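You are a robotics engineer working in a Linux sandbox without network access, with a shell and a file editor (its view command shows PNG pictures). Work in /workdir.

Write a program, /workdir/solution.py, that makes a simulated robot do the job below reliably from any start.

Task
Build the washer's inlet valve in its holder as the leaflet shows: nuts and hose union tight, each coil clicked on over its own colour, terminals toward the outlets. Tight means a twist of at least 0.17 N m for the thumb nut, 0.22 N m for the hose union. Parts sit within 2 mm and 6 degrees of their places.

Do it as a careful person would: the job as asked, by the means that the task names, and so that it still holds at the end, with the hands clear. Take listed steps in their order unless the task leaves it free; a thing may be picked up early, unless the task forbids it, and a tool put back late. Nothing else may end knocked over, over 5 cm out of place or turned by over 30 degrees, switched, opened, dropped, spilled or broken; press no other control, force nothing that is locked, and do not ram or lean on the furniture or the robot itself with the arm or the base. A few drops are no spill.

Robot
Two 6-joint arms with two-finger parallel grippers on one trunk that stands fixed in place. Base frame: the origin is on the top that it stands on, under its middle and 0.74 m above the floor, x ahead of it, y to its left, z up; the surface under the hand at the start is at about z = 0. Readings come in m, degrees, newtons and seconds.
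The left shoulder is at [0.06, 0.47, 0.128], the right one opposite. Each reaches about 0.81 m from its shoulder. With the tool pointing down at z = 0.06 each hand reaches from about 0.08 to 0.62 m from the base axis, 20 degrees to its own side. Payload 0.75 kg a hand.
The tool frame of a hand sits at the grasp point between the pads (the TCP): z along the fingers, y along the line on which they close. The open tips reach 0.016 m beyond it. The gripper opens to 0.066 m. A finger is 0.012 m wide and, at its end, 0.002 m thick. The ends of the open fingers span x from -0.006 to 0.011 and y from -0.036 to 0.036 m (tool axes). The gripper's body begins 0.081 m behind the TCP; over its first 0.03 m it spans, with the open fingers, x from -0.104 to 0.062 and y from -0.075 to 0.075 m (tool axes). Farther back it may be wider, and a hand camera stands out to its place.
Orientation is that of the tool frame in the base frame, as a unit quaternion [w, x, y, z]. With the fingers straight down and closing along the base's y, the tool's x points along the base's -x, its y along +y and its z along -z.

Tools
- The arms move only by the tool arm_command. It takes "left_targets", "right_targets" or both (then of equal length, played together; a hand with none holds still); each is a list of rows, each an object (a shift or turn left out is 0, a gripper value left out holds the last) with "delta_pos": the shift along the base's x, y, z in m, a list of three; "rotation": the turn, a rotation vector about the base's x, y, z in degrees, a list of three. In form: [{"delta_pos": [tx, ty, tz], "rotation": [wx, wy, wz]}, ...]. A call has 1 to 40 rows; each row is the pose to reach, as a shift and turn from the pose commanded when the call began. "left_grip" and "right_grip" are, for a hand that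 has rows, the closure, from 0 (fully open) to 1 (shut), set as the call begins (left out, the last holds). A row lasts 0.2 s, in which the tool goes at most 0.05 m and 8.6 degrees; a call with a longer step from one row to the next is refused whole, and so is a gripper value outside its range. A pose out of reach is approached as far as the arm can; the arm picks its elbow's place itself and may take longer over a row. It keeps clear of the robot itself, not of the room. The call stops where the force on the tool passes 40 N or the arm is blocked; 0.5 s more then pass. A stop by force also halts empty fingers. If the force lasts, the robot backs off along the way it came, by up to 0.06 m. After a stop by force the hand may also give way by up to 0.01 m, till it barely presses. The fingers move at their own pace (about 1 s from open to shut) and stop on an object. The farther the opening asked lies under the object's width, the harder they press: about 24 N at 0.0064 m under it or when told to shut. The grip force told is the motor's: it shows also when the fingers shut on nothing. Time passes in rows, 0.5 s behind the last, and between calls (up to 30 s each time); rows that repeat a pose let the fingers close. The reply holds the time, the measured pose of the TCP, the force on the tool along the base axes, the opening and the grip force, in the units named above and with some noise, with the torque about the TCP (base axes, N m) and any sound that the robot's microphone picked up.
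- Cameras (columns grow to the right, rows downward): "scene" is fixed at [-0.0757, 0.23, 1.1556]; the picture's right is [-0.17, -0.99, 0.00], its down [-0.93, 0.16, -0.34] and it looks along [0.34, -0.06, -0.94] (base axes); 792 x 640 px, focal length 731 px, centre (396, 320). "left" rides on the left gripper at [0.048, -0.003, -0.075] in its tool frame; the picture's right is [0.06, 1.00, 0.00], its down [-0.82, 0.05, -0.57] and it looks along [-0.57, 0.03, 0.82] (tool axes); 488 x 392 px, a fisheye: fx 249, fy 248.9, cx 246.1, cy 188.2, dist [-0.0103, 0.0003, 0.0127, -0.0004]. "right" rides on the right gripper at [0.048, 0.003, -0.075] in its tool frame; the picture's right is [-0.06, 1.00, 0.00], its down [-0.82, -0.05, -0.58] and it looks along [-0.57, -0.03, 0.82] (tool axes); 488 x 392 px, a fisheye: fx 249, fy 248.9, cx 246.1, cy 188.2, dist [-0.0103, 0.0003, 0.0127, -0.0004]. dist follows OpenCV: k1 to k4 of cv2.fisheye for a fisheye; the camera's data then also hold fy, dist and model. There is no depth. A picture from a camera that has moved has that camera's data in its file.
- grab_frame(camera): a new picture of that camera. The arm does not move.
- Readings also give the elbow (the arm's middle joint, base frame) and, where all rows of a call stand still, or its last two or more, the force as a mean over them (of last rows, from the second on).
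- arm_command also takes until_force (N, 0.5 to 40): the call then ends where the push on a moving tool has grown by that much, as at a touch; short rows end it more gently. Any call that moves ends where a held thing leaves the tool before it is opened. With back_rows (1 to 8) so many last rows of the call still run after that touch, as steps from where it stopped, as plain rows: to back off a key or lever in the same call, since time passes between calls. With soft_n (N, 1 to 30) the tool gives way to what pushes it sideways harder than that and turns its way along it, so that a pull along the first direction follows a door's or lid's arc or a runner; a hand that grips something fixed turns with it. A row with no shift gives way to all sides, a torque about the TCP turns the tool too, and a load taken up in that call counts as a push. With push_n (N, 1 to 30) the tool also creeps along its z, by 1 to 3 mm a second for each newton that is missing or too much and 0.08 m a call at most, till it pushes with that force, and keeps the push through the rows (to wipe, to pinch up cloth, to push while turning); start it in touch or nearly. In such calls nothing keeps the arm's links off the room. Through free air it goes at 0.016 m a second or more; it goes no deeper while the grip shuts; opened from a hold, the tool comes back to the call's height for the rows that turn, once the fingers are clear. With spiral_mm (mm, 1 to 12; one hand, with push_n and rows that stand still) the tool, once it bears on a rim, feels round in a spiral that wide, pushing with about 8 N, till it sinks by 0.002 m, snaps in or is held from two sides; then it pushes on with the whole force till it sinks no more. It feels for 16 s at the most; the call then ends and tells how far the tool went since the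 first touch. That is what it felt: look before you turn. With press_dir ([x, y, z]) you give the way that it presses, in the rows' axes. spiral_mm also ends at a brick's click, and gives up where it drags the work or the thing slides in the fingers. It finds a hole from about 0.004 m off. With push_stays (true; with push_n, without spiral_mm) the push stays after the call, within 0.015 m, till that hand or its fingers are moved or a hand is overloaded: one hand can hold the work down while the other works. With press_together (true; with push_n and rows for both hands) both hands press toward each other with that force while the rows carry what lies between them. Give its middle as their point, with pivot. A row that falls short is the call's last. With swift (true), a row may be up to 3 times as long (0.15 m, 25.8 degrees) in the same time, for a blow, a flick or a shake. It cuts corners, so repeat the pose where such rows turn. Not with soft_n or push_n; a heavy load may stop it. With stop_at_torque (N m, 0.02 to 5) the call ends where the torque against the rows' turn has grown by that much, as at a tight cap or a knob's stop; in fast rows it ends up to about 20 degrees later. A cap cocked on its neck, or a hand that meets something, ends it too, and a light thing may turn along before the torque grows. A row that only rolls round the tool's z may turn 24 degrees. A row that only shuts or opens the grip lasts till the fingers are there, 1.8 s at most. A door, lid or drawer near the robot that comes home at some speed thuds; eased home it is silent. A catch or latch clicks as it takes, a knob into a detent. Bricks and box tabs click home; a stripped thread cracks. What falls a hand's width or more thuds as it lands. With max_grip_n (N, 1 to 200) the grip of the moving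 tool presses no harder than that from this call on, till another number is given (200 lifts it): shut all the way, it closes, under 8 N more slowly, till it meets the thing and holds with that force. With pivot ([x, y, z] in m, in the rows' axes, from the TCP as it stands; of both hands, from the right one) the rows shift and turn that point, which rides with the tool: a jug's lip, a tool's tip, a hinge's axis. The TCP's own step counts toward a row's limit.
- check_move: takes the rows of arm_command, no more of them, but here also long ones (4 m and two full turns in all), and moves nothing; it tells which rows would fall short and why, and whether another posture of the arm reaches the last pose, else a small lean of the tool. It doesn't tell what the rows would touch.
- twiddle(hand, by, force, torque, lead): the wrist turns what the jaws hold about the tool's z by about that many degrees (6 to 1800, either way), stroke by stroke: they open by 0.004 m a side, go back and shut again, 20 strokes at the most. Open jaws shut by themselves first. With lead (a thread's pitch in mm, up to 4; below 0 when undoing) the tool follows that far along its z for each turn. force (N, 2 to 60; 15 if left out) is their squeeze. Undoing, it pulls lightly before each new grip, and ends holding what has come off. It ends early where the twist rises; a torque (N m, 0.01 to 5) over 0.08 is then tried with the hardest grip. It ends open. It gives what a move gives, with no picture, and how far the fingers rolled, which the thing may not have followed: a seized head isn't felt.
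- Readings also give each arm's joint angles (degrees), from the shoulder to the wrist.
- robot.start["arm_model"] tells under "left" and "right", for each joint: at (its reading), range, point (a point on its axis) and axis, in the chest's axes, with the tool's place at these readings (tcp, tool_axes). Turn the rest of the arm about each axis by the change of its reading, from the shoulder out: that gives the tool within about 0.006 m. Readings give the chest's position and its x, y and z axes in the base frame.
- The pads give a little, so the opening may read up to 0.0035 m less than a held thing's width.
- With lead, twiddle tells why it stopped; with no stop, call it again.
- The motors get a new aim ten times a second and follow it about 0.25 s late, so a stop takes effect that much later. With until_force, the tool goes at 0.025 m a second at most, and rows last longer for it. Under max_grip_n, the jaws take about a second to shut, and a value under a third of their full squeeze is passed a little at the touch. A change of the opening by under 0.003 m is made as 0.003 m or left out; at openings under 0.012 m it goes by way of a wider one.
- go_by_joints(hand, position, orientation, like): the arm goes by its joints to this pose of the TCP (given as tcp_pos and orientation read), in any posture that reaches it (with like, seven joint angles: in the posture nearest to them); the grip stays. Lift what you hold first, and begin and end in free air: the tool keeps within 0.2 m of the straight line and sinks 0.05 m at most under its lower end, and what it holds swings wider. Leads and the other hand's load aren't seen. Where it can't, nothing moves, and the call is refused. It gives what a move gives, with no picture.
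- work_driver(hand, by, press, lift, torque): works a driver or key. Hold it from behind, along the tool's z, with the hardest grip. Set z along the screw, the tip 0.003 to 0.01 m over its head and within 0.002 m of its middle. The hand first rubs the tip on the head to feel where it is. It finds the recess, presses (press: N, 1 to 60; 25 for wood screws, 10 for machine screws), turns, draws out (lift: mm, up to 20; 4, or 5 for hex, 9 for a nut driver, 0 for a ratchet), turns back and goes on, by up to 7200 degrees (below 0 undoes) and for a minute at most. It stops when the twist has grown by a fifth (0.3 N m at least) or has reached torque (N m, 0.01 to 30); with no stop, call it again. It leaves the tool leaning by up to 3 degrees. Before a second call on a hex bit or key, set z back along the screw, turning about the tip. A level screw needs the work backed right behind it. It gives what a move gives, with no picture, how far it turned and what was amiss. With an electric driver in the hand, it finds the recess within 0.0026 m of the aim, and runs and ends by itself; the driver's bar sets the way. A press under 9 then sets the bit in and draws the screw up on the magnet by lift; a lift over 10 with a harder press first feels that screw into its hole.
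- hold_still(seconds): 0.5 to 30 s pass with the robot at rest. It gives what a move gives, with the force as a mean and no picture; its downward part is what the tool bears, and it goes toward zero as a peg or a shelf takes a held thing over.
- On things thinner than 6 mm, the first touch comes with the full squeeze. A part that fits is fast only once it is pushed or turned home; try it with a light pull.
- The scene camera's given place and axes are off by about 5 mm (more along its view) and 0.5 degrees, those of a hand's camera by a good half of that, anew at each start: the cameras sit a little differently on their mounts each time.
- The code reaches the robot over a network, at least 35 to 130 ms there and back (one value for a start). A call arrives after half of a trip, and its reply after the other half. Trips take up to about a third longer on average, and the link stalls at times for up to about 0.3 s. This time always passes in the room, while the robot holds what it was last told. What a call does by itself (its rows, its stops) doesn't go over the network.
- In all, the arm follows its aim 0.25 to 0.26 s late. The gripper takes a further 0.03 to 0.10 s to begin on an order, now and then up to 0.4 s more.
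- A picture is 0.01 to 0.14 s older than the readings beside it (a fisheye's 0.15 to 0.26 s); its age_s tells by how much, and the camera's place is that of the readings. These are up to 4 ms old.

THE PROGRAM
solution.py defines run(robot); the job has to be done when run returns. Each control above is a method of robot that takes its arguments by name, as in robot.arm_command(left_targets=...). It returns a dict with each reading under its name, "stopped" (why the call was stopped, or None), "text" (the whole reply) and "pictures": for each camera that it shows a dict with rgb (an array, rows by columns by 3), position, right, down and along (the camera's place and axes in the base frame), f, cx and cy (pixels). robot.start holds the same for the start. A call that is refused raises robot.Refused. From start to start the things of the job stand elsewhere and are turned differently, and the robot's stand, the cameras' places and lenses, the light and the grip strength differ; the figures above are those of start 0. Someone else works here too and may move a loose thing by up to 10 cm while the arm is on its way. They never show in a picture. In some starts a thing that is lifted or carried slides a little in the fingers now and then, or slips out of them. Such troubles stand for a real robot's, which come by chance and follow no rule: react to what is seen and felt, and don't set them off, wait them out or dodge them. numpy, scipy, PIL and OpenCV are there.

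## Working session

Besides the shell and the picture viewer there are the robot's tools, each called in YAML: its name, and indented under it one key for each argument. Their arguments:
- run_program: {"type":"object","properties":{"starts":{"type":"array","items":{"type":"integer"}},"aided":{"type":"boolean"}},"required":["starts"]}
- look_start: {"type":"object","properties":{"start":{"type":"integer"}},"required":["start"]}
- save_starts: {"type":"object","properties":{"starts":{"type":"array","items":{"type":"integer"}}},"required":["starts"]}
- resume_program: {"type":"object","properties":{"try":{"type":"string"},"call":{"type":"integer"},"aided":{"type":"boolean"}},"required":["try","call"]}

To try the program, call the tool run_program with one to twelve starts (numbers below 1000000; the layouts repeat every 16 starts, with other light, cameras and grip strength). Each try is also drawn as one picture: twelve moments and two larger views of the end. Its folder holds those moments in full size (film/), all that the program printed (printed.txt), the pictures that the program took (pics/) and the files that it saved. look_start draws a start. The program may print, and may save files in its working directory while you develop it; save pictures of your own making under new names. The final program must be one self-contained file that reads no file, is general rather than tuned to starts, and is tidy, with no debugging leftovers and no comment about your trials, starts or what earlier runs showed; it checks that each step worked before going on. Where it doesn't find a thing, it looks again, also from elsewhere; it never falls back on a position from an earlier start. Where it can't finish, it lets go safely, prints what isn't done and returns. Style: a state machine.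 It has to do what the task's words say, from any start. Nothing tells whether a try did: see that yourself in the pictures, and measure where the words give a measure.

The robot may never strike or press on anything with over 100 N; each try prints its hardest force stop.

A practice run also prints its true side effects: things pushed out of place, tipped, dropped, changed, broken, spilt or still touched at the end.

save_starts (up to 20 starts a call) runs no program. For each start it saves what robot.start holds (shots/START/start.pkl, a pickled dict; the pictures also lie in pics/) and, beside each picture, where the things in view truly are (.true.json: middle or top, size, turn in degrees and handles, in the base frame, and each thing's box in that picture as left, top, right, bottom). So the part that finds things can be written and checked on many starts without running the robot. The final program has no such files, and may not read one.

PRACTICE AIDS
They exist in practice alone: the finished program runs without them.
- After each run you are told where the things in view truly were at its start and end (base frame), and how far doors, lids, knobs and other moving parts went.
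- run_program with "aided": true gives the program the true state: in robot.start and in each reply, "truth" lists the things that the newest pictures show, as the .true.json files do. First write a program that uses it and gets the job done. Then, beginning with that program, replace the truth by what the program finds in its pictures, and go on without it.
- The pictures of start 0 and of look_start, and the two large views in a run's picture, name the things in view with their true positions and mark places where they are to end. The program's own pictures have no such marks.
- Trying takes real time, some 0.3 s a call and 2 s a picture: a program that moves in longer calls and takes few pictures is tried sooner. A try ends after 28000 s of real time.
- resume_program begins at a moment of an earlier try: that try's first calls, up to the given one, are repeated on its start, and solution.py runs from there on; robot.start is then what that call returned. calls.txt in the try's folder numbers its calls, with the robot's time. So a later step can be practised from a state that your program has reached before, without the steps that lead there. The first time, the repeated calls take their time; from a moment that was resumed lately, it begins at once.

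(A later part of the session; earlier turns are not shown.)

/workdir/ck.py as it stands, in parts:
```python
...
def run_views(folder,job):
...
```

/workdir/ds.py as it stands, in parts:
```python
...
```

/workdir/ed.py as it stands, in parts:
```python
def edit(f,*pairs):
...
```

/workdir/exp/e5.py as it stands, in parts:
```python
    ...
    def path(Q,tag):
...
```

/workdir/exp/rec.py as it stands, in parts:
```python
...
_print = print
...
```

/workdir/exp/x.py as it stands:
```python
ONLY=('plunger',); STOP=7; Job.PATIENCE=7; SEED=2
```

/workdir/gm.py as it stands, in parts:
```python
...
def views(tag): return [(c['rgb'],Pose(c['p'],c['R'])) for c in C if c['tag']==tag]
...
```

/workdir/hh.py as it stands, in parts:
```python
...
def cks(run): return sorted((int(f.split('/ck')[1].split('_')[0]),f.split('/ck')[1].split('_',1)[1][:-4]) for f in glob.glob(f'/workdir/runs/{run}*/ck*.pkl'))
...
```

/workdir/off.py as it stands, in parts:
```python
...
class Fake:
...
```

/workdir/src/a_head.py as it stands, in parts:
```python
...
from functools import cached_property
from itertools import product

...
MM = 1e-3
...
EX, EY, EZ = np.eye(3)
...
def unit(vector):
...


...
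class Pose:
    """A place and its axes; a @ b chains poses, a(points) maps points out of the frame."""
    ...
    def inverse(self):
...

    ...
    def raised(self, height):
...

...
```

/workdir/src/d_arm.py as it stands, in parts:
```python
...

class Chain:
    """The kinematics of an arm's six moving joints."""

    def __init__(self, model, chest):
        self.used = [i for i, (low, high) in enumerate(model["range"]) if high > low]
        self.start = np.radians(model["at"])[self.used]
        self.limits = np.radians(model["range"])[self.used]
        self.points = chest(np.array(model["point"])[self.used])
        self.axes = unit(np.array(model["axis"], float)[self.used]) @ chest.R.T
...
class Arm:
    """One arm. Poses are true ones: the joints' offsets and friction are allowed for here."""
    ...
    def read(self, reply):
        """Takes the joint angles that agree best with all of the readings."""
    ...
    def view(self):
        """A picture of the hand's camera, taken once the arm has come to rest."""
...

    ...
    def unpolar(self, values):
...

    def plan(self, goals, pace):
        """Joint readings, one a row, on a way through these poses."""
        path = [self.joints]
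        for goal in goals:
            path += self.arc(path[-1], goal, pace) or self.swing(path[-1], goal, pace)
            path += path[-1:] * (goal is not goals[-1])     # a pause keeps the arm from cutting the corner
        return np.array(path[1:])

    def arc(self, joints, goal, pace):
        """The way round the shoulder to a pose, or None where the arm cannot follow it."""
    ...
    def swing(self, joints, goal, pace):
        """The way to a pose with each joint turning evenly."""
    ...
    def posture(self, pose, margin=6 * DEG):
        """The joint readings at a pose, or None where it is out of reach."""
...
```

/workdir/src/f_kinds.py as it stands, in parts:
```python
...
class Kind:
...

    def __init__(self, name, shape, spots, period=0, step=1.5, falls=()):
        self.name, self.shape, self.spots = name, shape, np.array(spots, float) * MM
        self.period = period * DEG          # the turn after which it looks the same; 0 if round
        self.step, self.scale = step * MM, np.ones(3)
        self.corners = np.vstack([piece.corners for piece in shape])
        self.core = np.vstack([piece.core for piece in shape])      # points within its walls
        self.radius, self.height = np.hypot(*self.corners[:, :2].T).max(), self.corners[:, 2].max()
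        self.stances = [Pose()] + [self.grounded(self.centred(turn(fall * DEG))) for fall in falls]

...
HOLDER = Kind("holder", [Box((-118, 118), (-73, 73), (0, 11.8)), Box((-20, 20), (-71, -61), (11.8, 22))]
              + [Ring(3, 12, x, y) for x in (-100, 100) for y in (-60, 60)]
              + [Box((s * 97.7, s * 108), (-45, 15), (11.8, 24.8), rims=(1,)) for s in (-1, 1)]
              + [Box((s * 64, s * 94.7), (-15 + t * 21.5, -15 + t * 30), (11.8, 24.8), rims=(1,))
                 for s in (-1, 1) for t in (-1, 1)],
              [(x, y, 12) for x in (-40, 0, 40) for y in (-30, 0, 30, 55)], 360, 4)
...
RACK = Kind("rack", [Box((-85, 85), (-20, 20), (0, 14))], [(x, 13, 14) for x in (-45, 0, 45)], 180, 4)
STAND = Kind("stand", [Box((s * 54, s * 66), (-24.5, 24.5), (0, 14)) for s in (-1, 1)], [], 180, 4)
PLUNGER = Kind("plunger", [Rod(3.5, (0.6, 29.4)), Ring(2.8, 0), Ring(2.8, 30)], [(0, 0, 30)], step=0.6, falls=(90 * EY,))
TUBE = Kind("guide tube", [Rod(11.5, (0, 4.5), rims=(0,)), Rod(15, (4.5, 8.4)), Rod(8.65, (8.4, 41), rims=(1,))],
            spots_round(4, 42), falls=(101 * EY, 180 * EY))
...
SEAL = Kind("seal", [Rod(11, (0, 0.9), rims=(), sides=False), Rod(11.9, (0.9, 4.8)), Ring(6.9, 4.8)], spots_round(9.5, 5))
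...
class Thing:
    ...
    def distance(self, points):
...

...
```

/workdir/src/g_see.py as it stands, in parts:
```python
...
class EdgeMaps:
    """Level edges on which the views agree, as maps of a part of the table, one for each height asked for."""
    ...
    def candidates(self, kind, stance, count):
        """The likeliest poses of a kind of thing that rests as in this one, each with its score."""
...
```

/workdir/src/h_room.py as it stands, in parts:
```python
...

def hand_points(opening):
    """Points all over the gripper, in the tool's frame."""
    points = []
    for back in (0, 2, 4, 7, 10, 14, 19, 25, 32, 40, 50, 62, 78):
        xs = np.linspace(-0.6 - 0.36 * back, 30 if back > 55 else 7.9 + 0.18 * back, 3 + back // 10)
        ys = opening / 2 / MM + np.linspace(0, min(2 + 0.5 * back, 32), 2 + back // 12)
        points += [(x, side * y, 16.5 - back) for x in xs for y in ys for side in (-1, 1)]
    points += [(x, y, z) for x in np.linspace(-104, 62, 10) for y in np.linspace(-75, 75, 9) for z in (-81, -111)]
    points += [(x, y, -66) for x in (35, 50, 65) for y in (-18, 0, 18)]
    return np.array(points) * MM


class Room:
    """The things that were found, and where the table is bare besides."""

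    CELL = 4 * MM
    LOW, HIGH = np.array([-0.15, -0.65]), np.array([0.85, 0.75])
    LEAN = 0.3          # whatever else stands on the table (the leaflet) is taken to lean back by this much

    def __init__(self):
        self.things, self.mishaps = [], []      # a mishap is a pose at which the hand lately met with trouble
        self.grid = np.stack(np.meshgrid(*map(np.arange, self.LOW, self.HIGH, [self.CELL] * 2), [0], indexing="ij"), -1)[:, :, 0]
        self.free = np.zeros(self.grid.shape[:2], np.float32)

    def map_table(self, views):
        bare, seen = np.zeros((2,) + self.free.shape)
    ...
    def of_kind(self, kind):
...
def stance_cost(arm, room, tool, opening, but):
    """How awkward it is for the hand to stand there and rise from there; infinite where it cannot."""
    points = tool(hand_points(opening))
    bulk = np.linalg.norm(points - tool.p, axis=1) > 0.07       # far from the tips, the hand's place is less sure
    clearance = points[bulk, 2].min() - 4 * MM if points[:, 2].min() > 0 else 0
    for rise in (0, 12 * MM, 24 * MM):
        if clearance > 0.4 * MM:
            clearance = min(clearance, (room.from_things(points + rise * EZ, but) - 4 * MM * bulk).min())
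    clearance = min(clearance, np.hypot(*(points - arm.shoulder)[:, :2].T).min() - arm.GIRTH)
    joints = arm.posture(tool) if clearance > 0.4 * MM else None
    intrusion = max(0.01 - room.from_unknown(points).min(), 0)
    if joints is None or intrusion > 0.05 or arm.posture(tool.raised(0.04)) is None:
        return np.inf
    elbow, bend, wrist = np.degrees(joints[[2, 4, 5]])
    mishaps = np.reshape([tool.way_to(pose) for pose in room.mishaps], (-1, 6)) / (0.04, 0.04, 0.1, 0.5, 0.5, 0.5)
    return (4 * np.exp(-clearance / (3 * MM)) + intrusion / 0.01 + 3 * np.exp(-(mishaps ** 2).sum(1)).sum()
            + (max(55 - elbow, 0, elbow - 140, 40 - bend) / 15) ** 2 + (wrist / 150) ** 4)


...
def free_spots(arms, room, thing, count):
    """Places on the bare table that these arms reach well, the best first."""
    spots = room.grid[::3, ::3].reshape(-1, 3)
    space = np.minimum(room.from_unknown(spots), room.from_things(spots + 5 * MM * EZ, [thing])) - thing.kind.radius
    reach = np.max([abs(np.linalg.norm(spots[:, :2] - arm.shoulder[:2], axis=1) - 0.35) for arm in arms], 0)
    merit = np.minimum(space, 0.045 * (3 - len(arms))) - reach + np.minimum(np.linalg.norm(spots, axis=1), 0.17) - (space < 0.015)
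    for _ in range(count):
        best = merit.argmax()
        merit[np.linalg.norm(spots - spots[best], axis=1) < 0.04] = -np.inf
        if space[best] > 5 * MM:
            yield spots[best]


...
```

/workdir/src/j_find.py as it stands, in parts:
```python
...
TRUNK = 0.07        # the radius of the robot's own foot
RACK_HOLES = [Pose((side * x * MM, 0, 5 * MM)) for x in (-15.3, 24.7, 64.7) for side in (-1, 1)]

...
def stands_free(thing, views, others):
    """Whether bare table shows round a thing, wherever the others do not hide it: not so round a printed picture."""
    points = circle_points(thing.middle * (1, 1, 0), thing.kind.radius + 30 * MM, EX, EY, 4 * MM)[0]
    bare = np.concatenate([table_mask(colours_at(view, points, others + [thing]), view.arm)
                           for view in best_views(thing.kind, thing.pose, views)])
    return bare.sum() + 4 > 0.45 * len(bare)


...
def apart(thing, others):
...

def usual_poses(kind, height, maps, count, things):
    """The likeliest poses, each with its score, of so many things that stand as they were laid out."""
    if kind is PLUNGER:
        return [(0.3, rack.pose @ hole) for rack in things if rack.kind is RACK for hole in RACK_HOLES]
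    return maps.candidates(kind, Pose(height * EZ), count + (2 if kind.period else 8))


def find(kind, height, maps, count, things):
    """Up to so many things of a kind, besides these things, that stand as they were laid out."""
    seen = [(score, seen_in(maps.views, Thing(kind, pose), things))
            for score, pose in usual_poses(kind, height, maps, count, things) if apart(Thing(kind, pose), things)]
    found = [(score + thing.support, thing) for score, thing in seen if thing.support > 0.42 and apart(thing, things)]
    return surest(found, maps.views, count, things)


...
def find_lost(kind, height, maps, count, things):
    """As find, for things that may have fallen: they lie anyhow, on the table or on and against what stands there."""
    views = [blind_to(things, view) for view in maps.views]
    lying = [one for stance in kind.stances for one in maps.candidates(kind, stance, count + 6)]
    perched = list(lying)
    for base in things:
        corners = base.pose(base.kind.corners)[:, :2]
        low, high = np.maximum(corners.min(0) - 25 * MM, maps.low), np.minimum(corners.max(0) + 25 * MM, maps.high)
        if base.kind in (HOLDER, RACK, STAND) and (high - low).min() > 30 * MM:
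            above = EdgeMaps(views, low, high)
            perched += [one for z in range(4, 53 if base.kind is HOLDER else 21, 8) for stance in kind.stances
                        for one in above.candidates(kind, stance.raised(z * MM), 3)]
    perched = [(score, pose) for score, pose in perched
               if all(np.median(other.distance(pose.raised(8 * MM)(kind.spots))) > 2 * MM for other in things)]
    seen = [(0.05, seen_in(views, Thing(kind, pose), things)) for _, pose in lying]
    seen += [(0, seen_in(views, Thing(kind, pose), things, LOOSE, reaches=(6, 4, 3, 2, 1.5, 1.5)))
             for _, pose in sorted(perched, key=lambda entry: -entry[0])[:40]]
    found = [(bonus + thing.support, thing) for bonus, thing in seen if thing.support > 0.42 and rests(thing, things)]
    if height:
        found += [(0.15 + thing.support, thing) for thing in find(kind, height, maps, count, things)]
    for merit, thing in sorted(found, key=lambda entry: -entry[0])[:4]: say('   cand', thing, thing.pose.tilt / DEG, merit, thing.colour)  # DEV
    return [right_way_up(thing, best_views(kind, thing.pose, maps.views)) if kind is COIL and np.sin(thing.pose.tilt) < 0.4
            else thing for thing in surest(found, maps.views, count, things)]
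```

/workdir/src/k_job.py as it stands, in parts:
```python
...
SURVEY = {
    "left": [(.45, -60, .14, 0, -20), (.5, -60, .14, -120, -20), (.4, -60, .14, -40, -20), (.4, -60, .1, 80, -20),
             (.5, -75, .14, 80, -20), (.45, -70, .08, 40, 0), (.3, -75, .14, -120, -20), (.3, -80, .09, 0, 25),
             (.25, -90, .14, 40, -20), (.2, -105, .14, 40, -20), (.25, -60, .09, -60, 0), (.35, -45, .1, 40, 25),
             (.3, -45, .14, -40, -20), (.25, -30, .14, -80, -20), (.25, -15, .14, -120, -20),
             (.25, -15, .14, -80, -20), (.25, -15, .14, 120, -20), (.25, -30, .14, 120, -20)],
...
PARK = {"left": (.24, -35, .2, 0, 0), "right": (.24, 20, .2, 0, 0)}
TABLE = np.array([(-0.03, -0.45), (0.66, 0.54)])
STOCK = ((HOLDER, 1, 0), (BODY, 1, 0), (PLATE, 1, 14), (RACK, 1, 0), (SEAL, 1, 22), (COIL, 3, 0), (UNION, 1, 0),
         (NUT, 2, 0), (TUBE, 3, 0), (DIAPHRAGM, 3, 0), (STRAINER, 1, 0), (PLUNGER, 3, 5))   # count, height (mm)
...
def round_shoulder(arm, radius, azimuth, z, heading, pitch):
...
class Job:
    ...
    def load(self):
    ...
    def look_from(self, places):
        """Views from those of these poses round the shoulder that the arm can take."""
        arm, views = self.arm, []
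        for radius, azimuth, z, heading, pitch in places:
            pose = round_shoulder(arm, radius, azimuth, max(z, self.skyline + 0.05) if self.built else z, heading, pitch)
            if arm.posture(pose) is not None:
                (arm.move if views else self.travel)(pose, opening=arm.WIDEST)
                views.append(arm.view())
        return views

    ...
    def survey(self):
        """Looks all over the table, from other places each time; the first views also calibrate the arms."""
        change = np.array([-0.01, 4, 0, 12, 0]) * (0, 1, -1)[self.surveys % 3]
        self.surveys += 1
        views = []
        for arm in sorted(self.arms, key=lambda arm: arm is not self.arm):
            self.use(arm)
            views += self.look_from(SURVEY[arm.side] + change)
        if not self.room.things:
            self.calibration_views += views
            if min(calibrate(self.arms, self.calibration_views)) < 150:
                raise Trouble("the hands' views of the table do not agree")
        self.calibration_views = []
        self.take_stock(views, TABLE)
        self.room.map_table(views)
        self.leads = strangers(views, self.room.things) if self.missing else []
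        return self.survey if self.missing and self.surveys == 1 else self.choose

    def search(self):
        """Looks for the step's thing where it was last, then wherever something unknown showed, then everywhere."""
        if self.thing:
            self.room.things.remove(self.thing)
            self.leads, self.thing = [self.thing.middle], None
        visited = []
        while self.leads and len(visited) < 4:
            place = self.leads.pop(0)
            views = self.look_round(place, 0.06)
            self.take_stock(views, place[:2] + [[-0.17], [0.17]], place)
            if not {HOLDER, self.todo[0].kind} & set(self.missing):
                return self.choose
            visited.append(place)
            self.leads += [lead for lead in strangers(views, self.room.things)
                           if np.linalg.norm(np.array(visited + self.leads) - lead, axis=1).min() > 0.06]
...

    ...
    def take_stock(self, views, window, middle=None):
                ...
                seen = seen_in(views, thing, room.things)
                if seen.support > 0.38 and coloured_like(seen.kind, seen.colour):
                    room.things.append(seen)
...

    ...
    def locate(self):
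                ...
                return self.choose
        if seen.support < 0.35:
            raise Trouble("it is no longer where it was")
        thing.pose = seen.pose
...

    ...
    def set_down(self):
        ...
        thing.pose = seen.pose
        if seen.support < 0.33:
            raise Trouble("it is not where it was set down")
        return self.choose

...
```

View /workdir/start0/pics/000_scene.png

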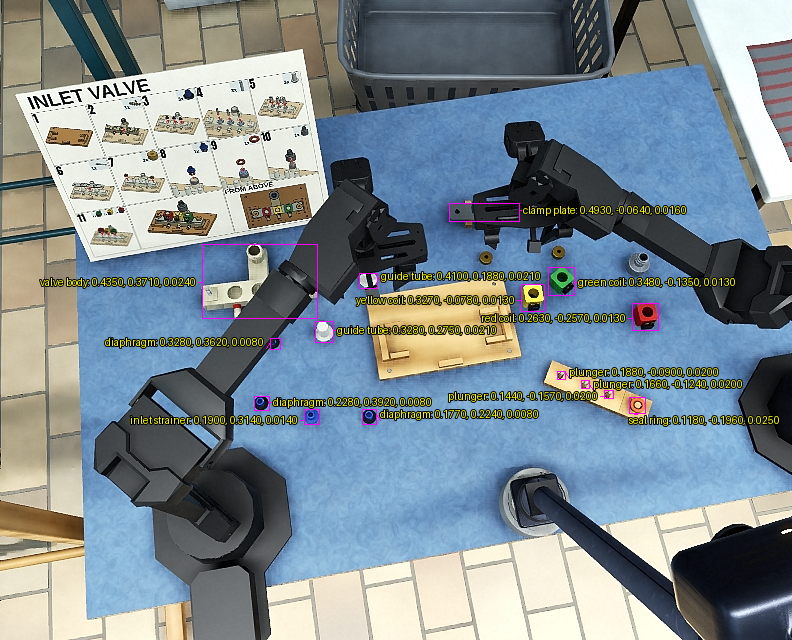

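```bash
cd /workdir && cat ed.py; cat exp/slip.py; grep -h "look plunger" runs/03[3-9]*/say.txt runs/040*/say.txt | grep -o " s0\.[0-9]*" | sort | uniq -c | tr '\n' ' '; echo; grep -h " look " runs/03[3-9]*/say.txt runs/040*/say.txt | grep -v plunger | grep -o " s0\.[0-9]*" | sort | uniq -c | tr '\n' ' '; echo; for r in runs/03[3-9]* runs/040*; do echo $r $(grep -m1 "found plunger" $r/say.txt | grep -o " s0\.[0-9]*"); done
```

```text
def edit(f,*pairs):
    s=open(f).read()
    for a,b in pairs:
        if isinstance(a,tuple):
            i=s.index(a[0]); j=s.index(a[1],i); s=s[:i]+b+s[j:]
        else:
            assert a in s,(f,a); s=s.replace(a,b)
    open(f,'w').write(s)
# dev: let things slip at a random moment of each first carry, and let the job recover
_rng=None; _carry=Job.carry; _choose=Job.choose; _give_up=Job.give_up
def true_of(job,p,r=.03):
    T=[t for t in job.arm.reply.get('truth',[]) if np.hypot(*(np.array(t['centre'][:2])-p[:2]))<r]
    return [(t['name'],t['centre'],t['yaw'],t.get('tilt')) for t in T]
def carry(s):
    global _rng
    if _rng is None: _rng=np.random.default_rng(SEED+int(abs(s.arms[0].told.tool.p[0])*1e6))
    done=s.__dict__.setdefault('slipped',[])
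    if s.step.name in done or isinstance(s.grip,Pinch) or (ONLY and s.step.kind.name not in ONLY) or (s.route.relay and _rng.random()<.5): return _carry(s)
    done.append(s.step.name); a=s.arm; r=s.route
    goal=(r.goal@r.hold).raised(10*MM) if r.relay else (s.seat()@s.turned).raised(s.step.entry+10*MM)@s.held.inverse
    h=s.skyline+28*MM+s.hang
    path=a.plan(a.way_up(a.pose,h)+a.way_up(goal,h)[::-1]+[goal],.035)
    u=_rng.random(); k=int(len(path)*(_rng.uniform(0,.35) if u<EARLY else _rng.uniform(.35,1) if u<.9 else 1)); k=min(max(k,1),len(path))
    aims=[a.resting(j) for j in path]
    a.send(aims[:k]); more=aims[k:k+3] or [aims[-1]]*3
    a.send(more,s.grip.width+8*MM); a.wait(1.0)
    say('SLIP',s.step.name,k,len(path),a.pose.p*1000); _print(REC.n,'SLIP',s.step.name,k,len(path))
    s.troubles+=1
    return s.recover
carry.__name__='carry'; Job.carry=carry
def choose(s):
    if s.thing is None or s.troubles:
        for t in s.room.of_kind(s.todo[0].kind) if s.todo else []:
            if t not in s.built and s.troubles: say('KNOWN',t,t.pose.tilt/DEG,true_of(s,t.middle))
    return _choose(s)
choose.__name__='choose'; Job.choose=choose
def give_up(s):
    _print(REC.n,'GAVE UP',s.todo[0].name); say('GAVE UP')
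    if s.todo[0].kind is BODY: return _give_up(s)
    _give_up(s); k=s.todo[0].kind
    skip={DIAPHRAGM:(DIAPHRAGM,PLUNGER),STRAINER:(STRAINER,SEAL),TUBE:(TUBE,COIL),PLATE:(PLATE,NUT,COIL)}.get(k,(k,))
    s.todo=[t for t in s.todo if t.kind not in skip]; s.thing=s.held=None; s.troubles=s.misses=s.tamps=0; s.surveys=1
    return s.choose
give_up.__name__='give_up'; Job.give_up=give_up
SEED=0; ONLY=(); EARLY=.6; Job.PATIENCE=8
      1  s0.23       1  s0.33       2  s0.35       2  s0.36       1  s0.37       1  s0.41       2  s0.42       5  s0.43       2  s0.44       4  s0.45       5  s0.46       1  s0.47       5  s0.48       3  s0.49       8  s0.50       2  s0.51       7  s0.52       5  s0.53       7  s0.54       3  s0.55       4  s0.56       4  s0.57       4  s0.58       4  s0.59       2  s0.60       6  s0.61       1  s0.62       1  s0.63       1  s0.64       1  s0.66 
      3  s0.00       1  s0.34       1  s0.38       1  s0.41       3  s0.43       2  s0.45       1  s0.46       2  s0.47       4  s0.49       2  s0.50       3  s0.51       1  s0.52       4  s0.53       5  s0.54       5  s0.55       5  s0.56       6  s0.57       9  s0.58       2  s0.59       7  s0.60       2  s0.61       8  s0.62      10  s0.63      10  s0.64      12  s0.65      10  s0.66      11  s0.67       6  s0.68      14  s0.69       8  s0.70      12  s0.71       8  s0.72      20  s0.73      16  s0.74      19  s0.75      20  s0.76      10  s0.77      16  s0.78      17  s0.79      11  s0.80      11  s0.81       9  s0.82      11  s0.83       5  s0.84       7  s0.85      15  s0.86      15  s0.87      11  s0.88       9  s0.89       1  s0.90 
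runs/033_start38 s0.63 s0.61 s0.61
runs/033_start39 s0.57 s0.55 s0.55
runs/033_start40 s0.57 s0.55 s0.54
runs/033_start41
runs/034_start41 s0.61 s0.54 s0.54
runs/034_start42 s0.63 s0.58 s0.58
runs/034_start43 s0.53 s0.52 s0.49
runs/034_start54 s0.53 s0.51 s0.47
runs/035_start54
runs/036_start33 s0.62 s0.58 s0.55
runs/036_start34 s0.60 s0.53 s0.49
runs/036_start44 s0.66 s0.59 s0.59
runs/036_start45 s0.58 s0.53 s0.47
runs/037_start46 s0.57 s0.55 s0.53
runs/037_start47 s0.53 s0.53 s0.51
runs/038_start33 s0.63 s0.60 s0.56
runs/038_start44 s0.66 s0.59 s0.59
runs/038_start48 s0.63 s0.59 s0.51
runs/038_start49 s0.52 s0.51 s0.49
runs/038_start50 s0.68 s0.63 s0.61
runs/038_start51 s0.66 s0.65 s0.63
runs/039_start52 s0.57 s0.56 s0.54
runs/039_start53 s0.56 s0.54 s0.53
runs/040_start55 s0.45
runs/040_start56 s0.58 s0.52 s0.49
runs/040_start57 s0.64 s0.62 s0.60
runs/040_start58 s0.60 s0.60 s0.57
runs/040_start59 s0.57 s0.53 s0.53
```

```bash
cd /workdir && cat exp/tip.py; cat off.py | head -30; cat sv.py
```

```text
# dev: (after slip.py) let the thing fall askew near where it was taken
def carry(s):
    global _rng
    if _rng is None: _rng=np.random.default_rng(SEED+int(abs(s.arms[0].told.tool.p[0])*1e6))
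    done=s.__dict__.setdefault('slipped',[])
    if s.step.name in done or isinstance(s.grip,Pinch) or (ONLY and s.step.kind.name not in ONLY and s.step.name not in ONLY): return _carry(s)
    done.append(s.step.name); a=s.arm; p0=a.pose
    for k in range(60):
        ang=_rng.uniform(0,2*np.pi); d=_rng.uniform(.005,.04)
        g=p0.moved((d*np.cos(ang),d*np.sin(ang),_rng.uniform(.015,.04)),p0.R[:,1]*_rng.choice([-1,1])*_rng.uniform(20,40)*DEG)
        if a.posture(g) is not None and (g(hand_points(.02))[:,2].min()>.035): break
    a.move(p0.raised(.02),g); a.grip(s.grip.width+8*MM); a.wait(2.0)
    say('SLIP',s.step.name,a.pose.p*1000); _print(REC.n,'SLIP',s.step.name)
    s.troubles+=1
    return s.recover
carry.__name__='carry'; Job.carry=carry
_cp=checkpoint
def checkpoint(job,state):
    _cp(job,state)
    if STOP is not None and job.todo and STEPS.index(job.todo[0])>=STOP and state.__name__=='choose': raise Stop
# offline helpers: replay logs with the src code
import sys,pickle,glob,time,json
for f in sorted(glob.glob('/workdir/src/[a-y]_*.py')): exec(compile(open(f).read(),f,'exec'))
np.set_printoptions(precision=2,suppress=True,linewidth=200)
class Fake:
    def __init__(s,start): s.start=start
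def load(run):
    d=pickle.load(open(glob.glob(f'/workdir/runs/{run}*/log.pkl')[0],'rb')); return d['start'],d['log']
def replay(run):
    """arms and the list of (n, view, following notes)"""
    start,log=load(run); r=Fake(start); arms={s:Arm(r,s) for s in('left','right')}; out=[]
    for e in log:
        if e['call']=='note':
            if out: out[-1].notes.append(e)
            continue
        rep=e['reply']
        if 'left_tcp_pos' in rep:
            for a in arms.values(): a.read(rep)
        if e['call']=='grab_frame' and e['args']['camera']!='scene':
            c=e['args']['camera']; v=View(rep['pictures'][c],arms.get(c)); v.n=e['n']; v.notes=[]; v.pic=rep['pictures'][c]; out.append(v)
    return arms,out,log
from off import *
import os
from PIL import Image,ImageDraw
STARTS=[17,18,19,20,22,23,24,26,27,28,30,31]
def survey(s):
    arms,V,log=replay(f'012_start{s}'); A=[arms['left'],arms['right']]; f=f'/workdir/v/cal{s}.pkl'
    if os.path.exists(f):
        for a,e in zip(A,pickle.load(open(f,'rb'))): a.chain,a.mount=with_errors(a,e)
        for v in V: v.place()
        for a in A: a.table_colour=table_colour([v for v in V if v.arm is a])
    else:
        n=calibrate(A,V); e,w,size=calibrate.info; pickle.dump(e,open(f,'wb'))
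        print(s,n,'%.2f'%np.median(size),*[f'| {np.degrees(y[:6])} {np.degrees(y[9:11])} {y[11:14]*1000}' for y in e])
    return A,V
def truth(s):
    T={}
    for c in('scene','left','right'):
        for t in json.load(open(f'/workdir/shots/{s}/pics/000_{c}.true.json'))['things']: T[tuple(t['centre'])]=t
    return list(T.values())
def sheet(ims,cols,out='/workdir/v/m.png'):
    w=max(i.width for i in ims);h=max(i.height for i in ims); W=Image.new('RGB',(w*cols,h*((len(ims)+cols-1)//cols)))
    for k,i in enumerate(ims): W.paste(i,((k%cols)*w,(k//cols)*h))
    W.save(out)
```

```bash
cd /workdir && cat > /tmp/e.py <<'EOF'
import sys; sys.path.insert(0,'/workdir')
from ed import edit
s=open('src/h_room.py').read()
i=s.index('def hand_points'); j=s.index('class Room')
hp=s[i:j]
edit('src/h_room.py',(hp,''),
 ('''    LEAN = 0.3 ''','''    AREA = np.array([(-0.03, -0.45), (0.66, 0.54)])     # the corners of the part in which things are sought
    LEAN = 0.3 '''),
 ('''    return (4 * np.exp(-clearance / (3 * MM)) + intrusion / 0.01 + 3 * np.exp(-(mishaps ** 2).sum(1)).sum()
            + (max(55 - elbow, 0, elbow - 140, 40 - bend) / 15) ** 2 + (wrist / 150) ** 4)''',
  '''    return (4 * np.exp(-clearance / (3 * MM)) + intrusion / 0.01 + 3 * np.exp(-(mishaps ** 2).sum(1)).sum()
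            + (min(mast_gap(tool), mast_gap(tool.raised(0.08)), 0) / 0.01) ** 2
            + (max(55 - elbow, 0, elbow - 140, 40 - bend) / 15) ** 2 + (wrist / 150) ** 4)'''),
 ('''    spots = room.grid[::3, ::3].reshape(-1, 3)
''','''    spots = room.grid[::3, ::3].reshape(-1, 3)
    spots = spots[((spots[:, :2] > room.AREA[0] + 0.06) & (spots[:, :2] < room.AREA[1] - 0.06)).all(1)]
'''))
edit('src/d_arm.py',
 ('class Chain:',hp+'''HAND = hand_points(0.03)
MAST = unit(np.array([-0.3, 0, 1]))     # the way in which the robot's own mast rises from the origin


def mast_gap(tool):
    return np.linalg.norm(np.cross(tool(HAND), MAST), axis=1).min() - 0.04


class Chain:'''),
 ('''            path += self.arc(path[-1], goal, pace) or self.swing(path[-1], goal, pace)
            path += path[-1:] * (goal is not goals[-1])     # a pause keeps the arm from cutting the corner
        return np.array(path[1:])
''','''            for pose in self.past_mast(self.chain.pose(path[-1]), goal):
                path += self.arc(path[-1], pose, pace) or self.swing(path[-1], pose, pace)
                path += path[-1:] * (pose is not goals[-1])     # a pause keeps the arm from cutting the corner
        return np.array(path[1:])

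    def past_mast(self, start, goal):
        """The goal, and before it a corner nearer to the shoulder if the direct way would graze the robot's mast."""
        inner, outer = sorted(map(self.polar, (start, goal)), key=lambda values: values[0])
        gaps = [mast_gap(self.unpolar(values)) for values in np.linspace(inner, outer, 12)]
        if min(gaps) > min(0, gaps[0], gaps[-1]) - 3 * MM:
            return [goal]
        say("PAST MAST", np.array(gaps))  # DEV
        return [self.unpolar(np.r_[inner[0], outer[1], max(inner[2], outer[2]), inner[3:]]), goal]
'''))
edit('src/f_kinds.py',
 ('period=0, step=1.5, falls=()):','period=0, step=1.5, falls=(), faint=0.0):'),
 ('''        self.step, self.scale =''','''        self.faint = faint                  # how much less support than others its edges find in a picture
        self.step, self.scale ='''),
 ('''[(0, 0, 30)], step=0.6, falls=(90 * EY,))''','''[(0, 0, 30)],
               step=0.6, falls=(90 * EY,), faint=0.11)'''))
edit('src/j_find.py',
 ('''RACK_HOLES = [Pose((side * x * MM, 0, 5 * MM)) for x in (-15.3, 24.7, 64.7) for side in (-1, 1)]''',
  '''RACK_HOLES = (-15.3 * MM, 24.7 * MM, 64.7 * MM)     # along the rack, away from the peg that holds the seal'''),
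 ('''    """Whether bare table shows round a thing, wherever the others do not hide it: not so round a printed picture."""''',
  '''    """Whether bare table shows round a thing, wherever the others do not hide it: not so round a printed picture, or
    at the table's edge."""'''),
 ('return bare.sum() + 4 > 0.45 * len(bare)','return bare.sum() + 4 > (0.65 if thing.fallen else 0.45) * len(bare)'),
 ('''def usual_poses(''','''def rack_holes(rack, things):
    """The poses in which plungers stand in a rack; for either way round, unless the seal on it tells which it is."""
    pegs = [rack.pose.inverse(seal.pose.p)[0] for seal in things if seal.kind is SEAL and rack.distance([seal.pose.p])[0] < 0.012]
    return [rack.pose @ Pose((side * x, 0, 5 * MM)) for side in (-1, 1) for x in RACK_HOLES
            if all(side * peg < 0.04 for peg in pegs)]


def usual_poses('''),
 ('''[(0.3, rack.pose @ hole) for rack in things if rack.kind is RACK for hole in RACK_HOLES]''','''[(0.3, hole) for rack in things if rack.kind is RACK for hole in rack_holes(rack, things)]'''),
 ('''for score, thing in seen if thing.support > 0.42 and apart(thing, things)]''','''for score, thing in seen
             if thing.support > 0.42 - kind.faint and apart(thing, things)]'''),
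 ('''    lying = [one for stance in kind.stances for one in maps.candidates(kind, stance, count + 6)]
''','''    rest, lying = EdgeMaps(views, maps.low, maps.high), []
    for stance in kind.stances:
        lying += islice(((score, pose) for score, pose in rest.candidates(kind, stance, 60)
                         if stands_free(Thing(kind, pose), maps.views, things)), count + 6)
'''))
edit('src/a_head.py',('import product','import islice, product'))
edit('src/k_job.py',
 ('''TABLE = np.array([(-0.03, -0.45), (0.66, 0.54)])
''',''),('views, TABLE)','views, Room.AREA)'),
 ('''            pose = round_shoulder(arm, radius, azimuth, max(z, self.skyline + 0.05) if self.built else z, heading, pitch)
            if arm.posture(pose) is not None:
                (arm.move if views else self.travel)(pose, opening=arm.WIDEST)
                views.append(arm.view())
''','''            z = max(z, self.skyline + 0.05) if self.built else z
            for back in (0, 0.04, 0.08):
                pose = round_shoulder(arm, radius - back, azimuth, z, heading, pitch)
                if mast_gap(pose) > 0 and arm.posture(pose) is not None:
                    (arm.move if views else self.travel)(pose, opening=arm.WIDEST)
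                    views.append(arm.view())
                    break
'''),
 ('''        if self.thing:
            self.room.things.remove(self.thing)
            self.leads, self.thing = [self.thing.middle], None
        visited = []
''','''        if self.thing:
            self.room.things.remove(self.thing)
            self.leads, self.thing = [self.thing.middle], None
        kind, visited = self.todo[0].kind, []
        known = len(self.room.of_kind(kind))
'''),
 ('''            if not {HOLDER, self.todo[0].kind} & set(self.missing):''','''            if len(self.room.of_kind(kind)) > known and HOLDER not in self.missing:'''),
 ('if seen.support > 0.38 and coloured','if seen.support > 0.38 - seen.kind.faint and coloured'),
 ('if seen.support < 0.35:\n','if seen.support < 0.35 - kind.faint:\n'),
 ('if seen.support < 0.33:\n','if seen.support < 0.33 - thing.kind.faint:\n'))
edit('rm.py',('V,TABLE','V,Room.AREA'))
EOF
python3 /tmp/e.py && echo 'Job.PATIENCE = 8' > exp/x.py && ./mk.sh exp/x.py && cat > t23.py <<'EOF'
exec(open('/workdir/off.py').read())
start,log=load('040_start59'); r=Fake(start)
say=lambda *a:print(*a)
for side in ('left','right'):
    a=Arm(r,side)
    for k,ch in enumerate((0,1,-1)):
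        P=[round_shoulder(a,*p) for p in SURVEY[side]+np.array([-0.01, 4, 0, 12, 0])*ch]
        print(side,k,np.array([mast_gap(p) for p in P]),[i for i,p in enumerate(P) if a.posture(p) is None])
        for p,q in zip(P,P[1:]): a.past_mast(p,q)
EOF
python3 t23.py
```

```text
left 0 [0.23 0.19 0.17 0.25 0.16 0.12 0.11 0.11 0.11 0.1  0.19 0.25 0.24 0.28 0.36 0.34 0.42 0.37] []
left 1 [0.26 0.21 0.22 0.27 0.19 0.16 0.1  0.14 0.15 0.13 0.2  0.27 0.28 0.3  0.37 0.37 0.43 0.38] []
left 2 [0.21 0.15 0.13 0.22 0.14 0.09 0.12 0.09 0.06 0.09 0.18 0.23 0.21 0.28 0.33 0.33 0.42 0.37] []
right 0 [0.31 0.34 0.45 0.4  0.43 0.33 0.38 0.36 0.22 0.16 0.14 0.19 0.21 0.12 0.07 0.19 0.33] []
right 1 [0.25 0.27 0.39 0.36 0.4  0.3  0.33 0.33 0.2  0.13 0.12 0.17 0.21 0.09 0.03 0.18 0.3 ] []
right 2 [0.37 0.39 0.49 0.43 0.47 0.36 0.42 0.4  0.24 0.2  0.16 0.2  0.23 0.17 0.13 0.22 0.36] []
```

```bash
cd /workdir && export OMP_NUM_THREADS=1 OPENBLAS_NUM_THREADS=1; (timeout 560 python3 rm.py 17 18 19 20 22 23 24 26 27 28 30 31 > /tmp/rm.txt 2>&1 &) ; for r in 040_start55 040_start56 040_start57 040_start58 040_start59; do echo $r $(ls runs/$r | grep search | tr '\n' ' '); grep -E "KNOWN|SLIP" runs/$r/say.txt | cut -c1-170 | head -12; done; cat > t24.py <<'EOF'
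exec(open('/workdir/ds.py').read())
say=lambda *a:_print(*map(_fmt,a))
np.set_printoptions(precision=2,suppress=True,linewidth=200)
run='040_start55'; job,_=ck(run,[n for n,s in cks(run) if s=='choose'][0]); VV=run_views(run,job); things=[t for t in job.room.things if t.kind is not PLUNGER]
for a,b in ((0,108),(109,215)):
    V=[v for k,v in VV.items() if a<=k<=b]
    say(*find(PLUNGER,5*MM,EdgeMaps(V,*Room.AREA),3,things))
EOF
python3 t24.py
```

```text
040_start55 ck357_search.pkl ck504_search.pkl
354/669 SLIP left plunger [ 162.71 -138.94   98.48]
478/915 KNOWN plunger [ 164.3 -116.6   18.4] y-87.4 s0.40 89.72 [('plunger', [0.165, -0.134, 0.018], 3.0, 90)]
623/1216 KNOWN plunger [ 396.5 -346.9   -0.1] y-0.0 s0.64 0.01917 [('plunger', [0.397, -0.351, 0.015], -145.0, 180)]
040_start56 ck258_search.pkl ck297_search.pkl ck371_search.pkl ck518_search.pkl
255/453 SLIP left plunger [187.15 -60.94  90.22]
271/484 KNOWN plunger [ 179.7 -153.6    4.9] y106.6 s0.58 0.07632 [('plunger', [0.18, -0.151, 0.02], -74.0, 0)]
271/484 KNOWN plunger [ 168.5 -114.5    5. ] y106.6 s0.48 0.07572 [('plunger', [0.168, -0.113, 0.02], -73.0, 0)]
271/484 KNOWN plunger [187.5 -62.    3.6] y39.2 s0.51 89.99 [('plunger', [0.198, -0.049, 0.004], -51.0, 90)]
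309/568 KNOWN plunger [ 179.7 -153.6    4.9] y106.6 s0.58 0.07632 [('plunger', [0.18, -0.151, 0.02], -74.0, 0)]
309/568 KNOWN plunger [ 168.5 -114.5    5. ] y106.6 s0.48 0.07572 [('plunger', [0.168, -0.113, 0.02], -73.0, 0)]
309/568 KNOWN plunger [ 186.  -158.8    5.1] y106.3 s0.56 0.06792 [('plunger', [0.18, -0.151, 0.02], -74.0, 0)]
368/674 SLIP middle plunger [ 156.3  -147.1    84.32]
490/905 KNOWN plunger [ 151.8 -160.     3.8] y116.1 s0.54 89.97 [('plunger', [0.143, -0.145, 0.004], -154.0, 90)]
490/905 KNOWN plunger [ 375.8 -354.9    3.5] y-161.4 s0.52 90.00 [('plunger', [0.39, -0.345, 0.003], -70.0, 90)]
530/1006 KNOWN plunger [ 151.8 -160.     3.8] y116.1 s0.54 89.97 [('plunger', [0.143, -0.145, 0.004], -154.0, 90)]
530/1006 KNOWN plunger [ 378.3 -313.8   -0.1] y-0.0 s0.60 0.0144 [('plunger', [0.378, -0.311, 0.015], 171.0, 0)]
040_start57 ck259_search.pkl ck296_search.pkl ck363_search.pkl ck401_search.pkl ck577_search.pkl ck611_search.pkl ck648_search.pkl
256/466 SLIP left plunger [161.53  23.6   79.3 ]
271/493 KNOWN plunger [151.6 -91.5   5. ] y81.9 s0.62 0.04486 [('plunger', [0.149, -0.092, 0.02], -99.0, 0)]
271/493 KNOWN plunger [157.1 -51.7   5. ] y81.9 s0.60 0.04667 [('plunger', [0.167, -0.026, 0.018], -174.0, 90), ('plunger', [0.155, -0.053, 0.02], -99.0, 0)]
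271/493 KNOWN plunger [171.7 -39.4  16.3] y95.7 s0.62 89.44 [('plunger', [0.167, -0.026, 0.018], -174.0, 90)]
308/583 KNOWN plunger [151.6 -91.5   5. ] y81.9 s0.62 0.04486 [('plunger', [0.149, -0.092, 0.02], -99.0, 0)]
308/583 KNOWN plunger [157.1 -51.7   5. ] y81.9 s0.60 0.04667 [('plunger', [0.155, -0.053, 0.02], -99.0, 0)]
308/583 KNOWN plunger [ 229.1 -517.4    3.5] y-179.6 s0.54 90.00 []
360/673 SLIP middle plunger [138.98 -95.34  94.36]
376/704 KNOWN plunger [ 229.1 -517.4    3.5] y-179.6 s0.54 90.00 []
376/704 KNOWN plunger [ 79.  -80.    3.5] y-14.0 s0.51 90.00 [('plunger', [0.09, -0.086, 0.004], -104.0, 90)]
413/793 KNOWN plunger [ 229.1 -517.4    3.5] y-179.6 s0.54 90.00 []
413/793 KNOWN plunger [ 317.5 -314.1   -0. ] y-0.0 s0.61 0.01345 [('plunger', [0.312, -0.318, 0.015], 137.0, 0)]
040_start58 ck276_search.pkl ck421_search.pkl ck487_search.pkl ck527_search.pkl ck609_search.pkl
273/484 SLIP left plunger [ 107.43 -156.55   89.78]
395/706 KNOWN plunger [ 149.5 -226.4    4.9] y116.1 s0.60 0.05313 [('plunger', [0.148, -0.227, 0.02], -64.0, 0)]
395/706 KNOWN plunger [ 132.3 -190.4    4.9] y116.1 s0.66 0.0494 [('plunger', [0.13, -0.191, 0.02], -64.0, 0)]
395/706 KNOWN plunger [ 101.7 -163.6   16.9] y-134.0 s0.60 90.50 [('plunger', [0.11, -0.153, 0.018], -47.0, 90)]
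433/804 KNOWN plunger [ 149.5 -226.4    4.9] y116.1 s0.60 0.05313 [('plunger', [0.148, -0.227, 0.02], -64.0, 0)]
433/804 KNOWN plunger [ 132.3 -190.4    4.9] y116.1 s0.66 0.0494 [('plunger', [0.13, -0.191, 0.02], -64.0, 0)]
433/804 KNOWN plunger [ 377.6 -343.5    3.5] y-160.3 s0.62 90.00 [('plunger', [0.389, -0.34, 0.004], -69.0, 90)]
484/895 SLIP middle plunger [ 156.41 -187.6    79.97]
499/921 KNOWN plunger [ 377.6 -343.5    3.5] y-160.3 s0.62 90.00 [('plunger', [0.389, -0.34, 0.004], -69.0, 90)]
499/921 KNOWN plunger [ 162.  -184.9   16.4] y24.9 s0.56 90.31 [('plunger', [0.146, -0.191, 0.017], -66.0, 90)]
539/1010 KNOWN plunger [ 377.6 -343.5    3.5] y-160.3 s0.62 90.00 [('plunger', [0.389, -0.34, 0.004], -69.0, 90)]
539/1010 KNOWN plunger [ 173.1 -133.    -0. ] y0.0 s0.58 0.009316 [('plunger', [0.171, -0.133, 0.015], 128.0, 0)]
040_start59 ck288_search.pkl ck426_search.pkl ck463_search.pkl ck523_search.pkl
285/508 SLIP middle plunger [  33.29 -167.35   92.22]
402/708 KNOWN plunger [  28.8 -236.3    5. ] y99.2 s0.51 0.05219 [('plunger', [0.021, -0.236, 0.02], -81.0, 0)]
402/708 KNOWN plunger [  41.9 -186.    16.8] y-75.8 s0.63 91.05 [('plunger', [0.027, -0.173, 0.018], 14.0, 90)]
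438/804 KNOWN plunger [  28.8 -236.3    5. ] y99.2 s0.51 0.05219 [('plunger', [0.021, -0.236, 0.02], -81.0, 0)]
438/804 KNOWN plunger [ 239.4 -195.8    3.5] y57.2 s0.55 90.00 [('plunger', [0.239, -0.185, 0.004], 147.0, 90)]
475/889 KNOWN plunger [  28.8 -236.3    5. ] y99.2 s0.51 0.05219 [('plunger', [0.021, -0.236, 0.02], -81.0, 0)]
475/889 KNOWN plunger [-115.  -217.8   -0. ] y-0.0 s0.63 0.01581 [('plunger', [-0.122, -0.216, 0.015], -144.0, 180)]
plunger [ 155.3 -132.2    5. ] y103.8 s0.45 plunger [145.8 -93.3   5.1] y103.8 s0.41 plunger [136.2 -54.4   5.2] y103.8 s0.36
plunger [ 155.6 -131.8    5. ] y103.8 s0.43 plunger [136.7 -54.4   5.1] y103.8 s0.39 plunger [145.8 -93.    5.1] y103.8 s0.36
```

```bash
cd /workdir && export OMP_NUM_THREADS=1 OPENBLAS_NUM_THREADS=1; timeout 500 python3 t18.py 040_start55:357 040_start55:504 040_start56:258 040_start56:297 040_start56:371 040_start57:259 040_start57:296 040_start57:363 040_start58:276 040_start58:421 040_start58:487 040_start59:288 040_start59:426 2>&1 | cut -c1-200; cat /tmp/rm.txt
```

```text
   cand plunger [140.5 -58.1   5.3] y103.8 s0.40 0.12 0.55 [1.28 0.87 0.56]
040_start55 357 4 -> plunger [140.5 -58.1   5.3] y103.8 s0.40 0.12 14.63
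   cand plunger [ 396.5 -347.3   -0.1] y-0.0 s0.52 0.01099 0.57 [1.37 1.13 0.98]
   cand plunger [ 396.9 -347.3   -0.9] y0.0 s0.54 1.09 0.54 [1.38 1.13 0.99]
040_start55 504 4 -> plunger [ 396.5 -347.3   -0.1] y-0.0 s0.52 0.01099 11.49
   cand plunger [187.5 -62.    3.6] y39.2 s0.51 89.99 0.56 [1.64 1.29 1.07]
   cand plunger [187.5 -61.7   5.4] y-141.5 s0.50 92.42 0.50 [1.67 1.3  1.08]
   cand plunger [186.5 -60.5   3.6] y-144.7 s0.47 90.20 0.47 [1.57 1.23 1.06]
040_start56 258 4 -> plunger [187.5 -62.    3.6] y39.2 s0.51 89.99 15.67
   cand plunger [ 376.2 -353.2    3.4] y-162.1 s0.54 90.01 0.59 [1.67 1.32 1.12]
   cand plunger [ 376.6 -353.6    1.9] y18.8 s0.57 87.90 0.57 [1.67 1.33 1.12]
   cand plunger [ 220.4 -216.8    3.5] y99.2 s0.50 90.00 0.55 [0.28 0.34 0.39]
040_start56 297 4 -> plunger [ 376.2 -353.2    3.4] y-162.1 s0.54 90.01 9.45
   cand plunger [ 151.6 -160.1    3.6] y115.7 s0.49 89.99 0.54 [1.53 1.14 0.9 ]
   cand plunger [ 138.3 -133.3    4.9] y118.3 s0.50 91.52 0.50 [1.55 1.15 0.9 ]
040_start56 371 4 -> plunger [ 151.6 -160.1    3.6] y115.7 s0.49 89.99 15.51
   cand plunger [171.7 -39.4  16.3] y95.7 s0.62 89.44 0.62 [1.47 1.1  0.89]
   cand plunger [161.7 -10.    5. ] y81.9 s0.34 0.04313 0.49 [1.57 1.08 0.72]
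   cand plunger [171.7 -39.1  19.8] y-84.8 s0.48 92.13 0.48 [1.48 1.14 0.96]
040_start57 259 4 -> plunger [171.7 -39.4  16.3] y95.7 s0.62 89.44 18.49
   cand plunger [ 416.5 -358.9    3.4] y17.2 s0.48 90.00 0.53 [1.35 1.08 0.93]
040_start57 296 4 -> plunger [ 416.5 -358.9    3.4] y17.2 s0.48 90.00 10.76
   cand plunger [ 79.  -80.    3.5] y-14.0 s0.51 90.00 0.56 [1.53 1.2  1.02]
   cand plunger [ 78.1 -81.3   1.4] y-12.1 s0.51 88.65 0.51 [1.53 1.18 0.99]
   cand plunger [159.4  23.4   0.7] y169.3 s0.42 90.39 0.42 [0.7  0.71 0.77]
040_start57 363 4 -> plunger [ 79.  -80.    3.5] y-14.0 s0.51 90.00 15.57
040_start58 276 4 -> 14.29
   cand plunger [ 377.6 -343.5    3.5] y-160.3 s0.62 90.00 0.67 [1.64 1.3  1.1 ]
   cand plunger [ 377.8 -343.5    3.2] y21.0 s0.63 89.79 0.63 [1.62 1.28 1.08]
040_start58 421 4 -> plunger [ 377.6 -343.5    3.5] y-160.3 s0.62 90.00 11.61
   cand plunger [ 162.  -184.8   16.6] y-153.5 s0.56 89.93 0.56 [1.89 1.42 1.13]
040_start58 487 4 -> plunger [ 162.  -184.8   16.6] y-153.5 s0.56 89.93 15.61
   cand plunger [  49.1 -303.3    3.5] y-172.0 s0.70 90.00 0.75 [2.25 1.38 0.84]
   cand plunger [  60.8 -301.2    3.5] y-170.6 s0.67 90.00 0.72 [2.14 1.3  0.81]
   cand plunger [  39.2 -187.2   19.8] y-76.6 s0.58 92.44 0.58 [2.5  1.74 1.25]
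040_start59 288 2 -> plunger [  39.2 -187.2   19.8] y-76.6 s0.58 92.44 9.01
   cand plunger [ 239.4 -195.8    3.5] y57.2 s0.55 90.00 0.60 [1.68 1.24 0.96]
040_start59 426 4 -> plunger [ 239.4 -195.8    3.5] y57.2 s0.55 90.00 15.18
start 17 [] 41 s
  body l1.4(9); hragm l2.7(0)[5s]; hragm l2.7(0)[3s]; hragm l3.7(14); unger l0.6(0); unger l1.3(14); unger r1.2(0)[3s];  tube l0.3(0);  tube l0.3(0);  tube l0.3(0); plate r2.1(14); b nut r1.4R(0); b nut l1.4(0); b nut r1.4(0); ainer l1.4(14); seal r1.9R(0); seal l1.7(0); union r0.4R(0); union l0.4(0); coil r0.7R(0); coil l0.6(0); coil r2.3R(0); coil l2.2(0); coil r3.0(0)
start 18 [] 42 s
  body l1.0(0); hragm l2.7(0); hragm l2.7(0)[3s]; hragm l3.4(14); unger l1.3(14)[3s]; unger r1.3(14)[3s]; unger r1.0(0);  tube l0.3(0);  tube l0.3(0);  tube l0.3(0); plate r2.5(25); b nut l2.4R(14); b nut l1.4(0); b nut r2.4(0); ainer l1.5(14); seal r1.9R(0); seal l1.7(0); union r0.4R(0); union l0.4(0); coil r0.7R(0); coil l0.6(0); coil r2.5R(0); coil l2.2(0); coil r2.6(0)
```

```bash
cd /workdir; cat /tmp/rm.txt | cut -c1-520; pgrep -af rm.py
```

```text
start 17 [] 41 s
  body l1.4(9); hragm l2.7(0)[5s]; hragm l2.7(0)[3s]; hragm l3.7(14); unger l0.6(0); unger l1.3(14); unger r1.2(0)[3s];  tube l0.3(0);  tube l0.3(0);  tube l0.3(0); plate r2.1(14); b nut r1.4R(0); b nut l1.4(0); b nut r1.4(0); ainer l1.4(14); seal r1.9R(0); seal l1.7(0); union r0.4R(0); union l0.4(0); coil r0.7R(0); coil l0.6(0); coil r2.3R(0); coil l2.2(0); coil r3.0(0)
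start 18 [] 42 s
  body l1.0(0); hragm l2.7(0); hragm l2.7(0)[3s]; hragm l3.4(14); unger l1.3(14)[3s]; unger r1.3(14)[3s]; unger r1.0(0);  tube l0.3(0);  tube l0.3(0);  tube l0.3(0); plate r2.5(25); b nut l2.4R(14); b nut l1.4(0); b nut r2.4(0); ainer l1.5(14); seal r1.9R(0); seal l1.7(0); union r0.4R(0); union l0.4(0); coil r0.7R(0); coil l0.6(0); coil r2.5R(0); coil l2.2(0); coil r2.6(0)
start 19 [] 42 s
  body l1.5(9); hragm l2.7(0)[4s]; hragm l2.7(0)[6s]; hragm l2.7(0); unger l1.3(14)[3s]; unger r1.3(14)[3s]; unger r1.0(0);  tube l0.3(0);  tube l0.4(0);  tube l0.3(0); plate r2.1(14); b nut r2.5R(14); b nut l1.4(0); b nut r1.4(0); ainer l1.5(14); seal r1.9R(0); seal l1.7(0); union r0.4R(0); union l0.4(0); coil r0.8R(0); coil l0.6(0); coil r2.3R(0); coil l2.2(0); coil r2.7(0)
start 20 [] 38 s
  body l1.5(9); hragm l2.7(0)[3s]; hragm l2.7(0)[6s]; hragm l2.7(0)[3s]; unger l1.3(14)[3s]; unger r1.3(14)[3s]; unger r0.6(0);  tube l0.3(0);  tube l0.6(0);  tube l0.4(0); plate r2.0(14); b nut r1.4R(0); b nut l1.4(0); b nut r2.3R(14); b nut r1.4(0); ainer l0.8(0); seal r2.0R(0); seal l1.7(0); union r0.4R(0); union l0.4(0); coil r0.8R(0); coil l0.7(0); coil r2.3R(0); coil l2.2(0); coil r2.2(0)
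start 22 [] 38 s
  body l1.0(0); hragm l2.7(0)[5s]; hragm l2.7(0)[3s]; hragm l2.7(0)[3s]; unger r1.7(14)[4s]; unger r1.3(14)[4s]; unger r0.6(0);  tube l0.3(0);  tube l0.3(0);  tube l0.4(0); plate r3.7(14); b nut r1.4R(0); b nut l1.4(0); b nut r1.4(0); ainer l1.2(0); seal r2.0R(0); seal l1.7(0); union r0.4R(0); union l0.4(0); coil l1.9(0); coil r2.3R(0); coil l2.2(0); coil r2.2(0)
start 23 [] 38 s
  body l1.4(0); hragm l2.7(0)[5s]; hragm l3.2(0); hragm l3.5(14); unger l0.6(0); unger l1.3(14); unger r0.6(0);  tube l0.3(0);  tube l0.3(0);  tube l0.5(0); plate r2.0(14); b nut r2.3R(14); b nut l1.5(0); b nut r2.7R(14); b nut l1.5(0); ainer l1.9(25); seal r2.6R(0); seal l2.1(0); union r0.4R(0); union l0.4(0); coil r0.8R(0); coil l0.7(0); coil r2.4R(0); coil l2.3(0); coil r2.2(0)
start 24 [] 36 s
  body l1.5(9); hragm l2.7(0)[4s]; hragm l2.7(0); hragm l2.7(0); unger l0.7(0); unger l1.3(14); unger r0.9(0);  tube l0.3(0);  tube l0.3(0);  tube l0.3(0); plate r3.3(34); b nut r1.4R(0); b nut l1.4(0); b nut r1.4(0); ainer l1.9(25); seal r1.9R(0); seal l1.7(0); union r0.4R(0); union l0.4(0); coil r0.7R(0); coil l0.6(0); coil r2.3R(0); coil l2.2(0); coil r2.5(0)
```

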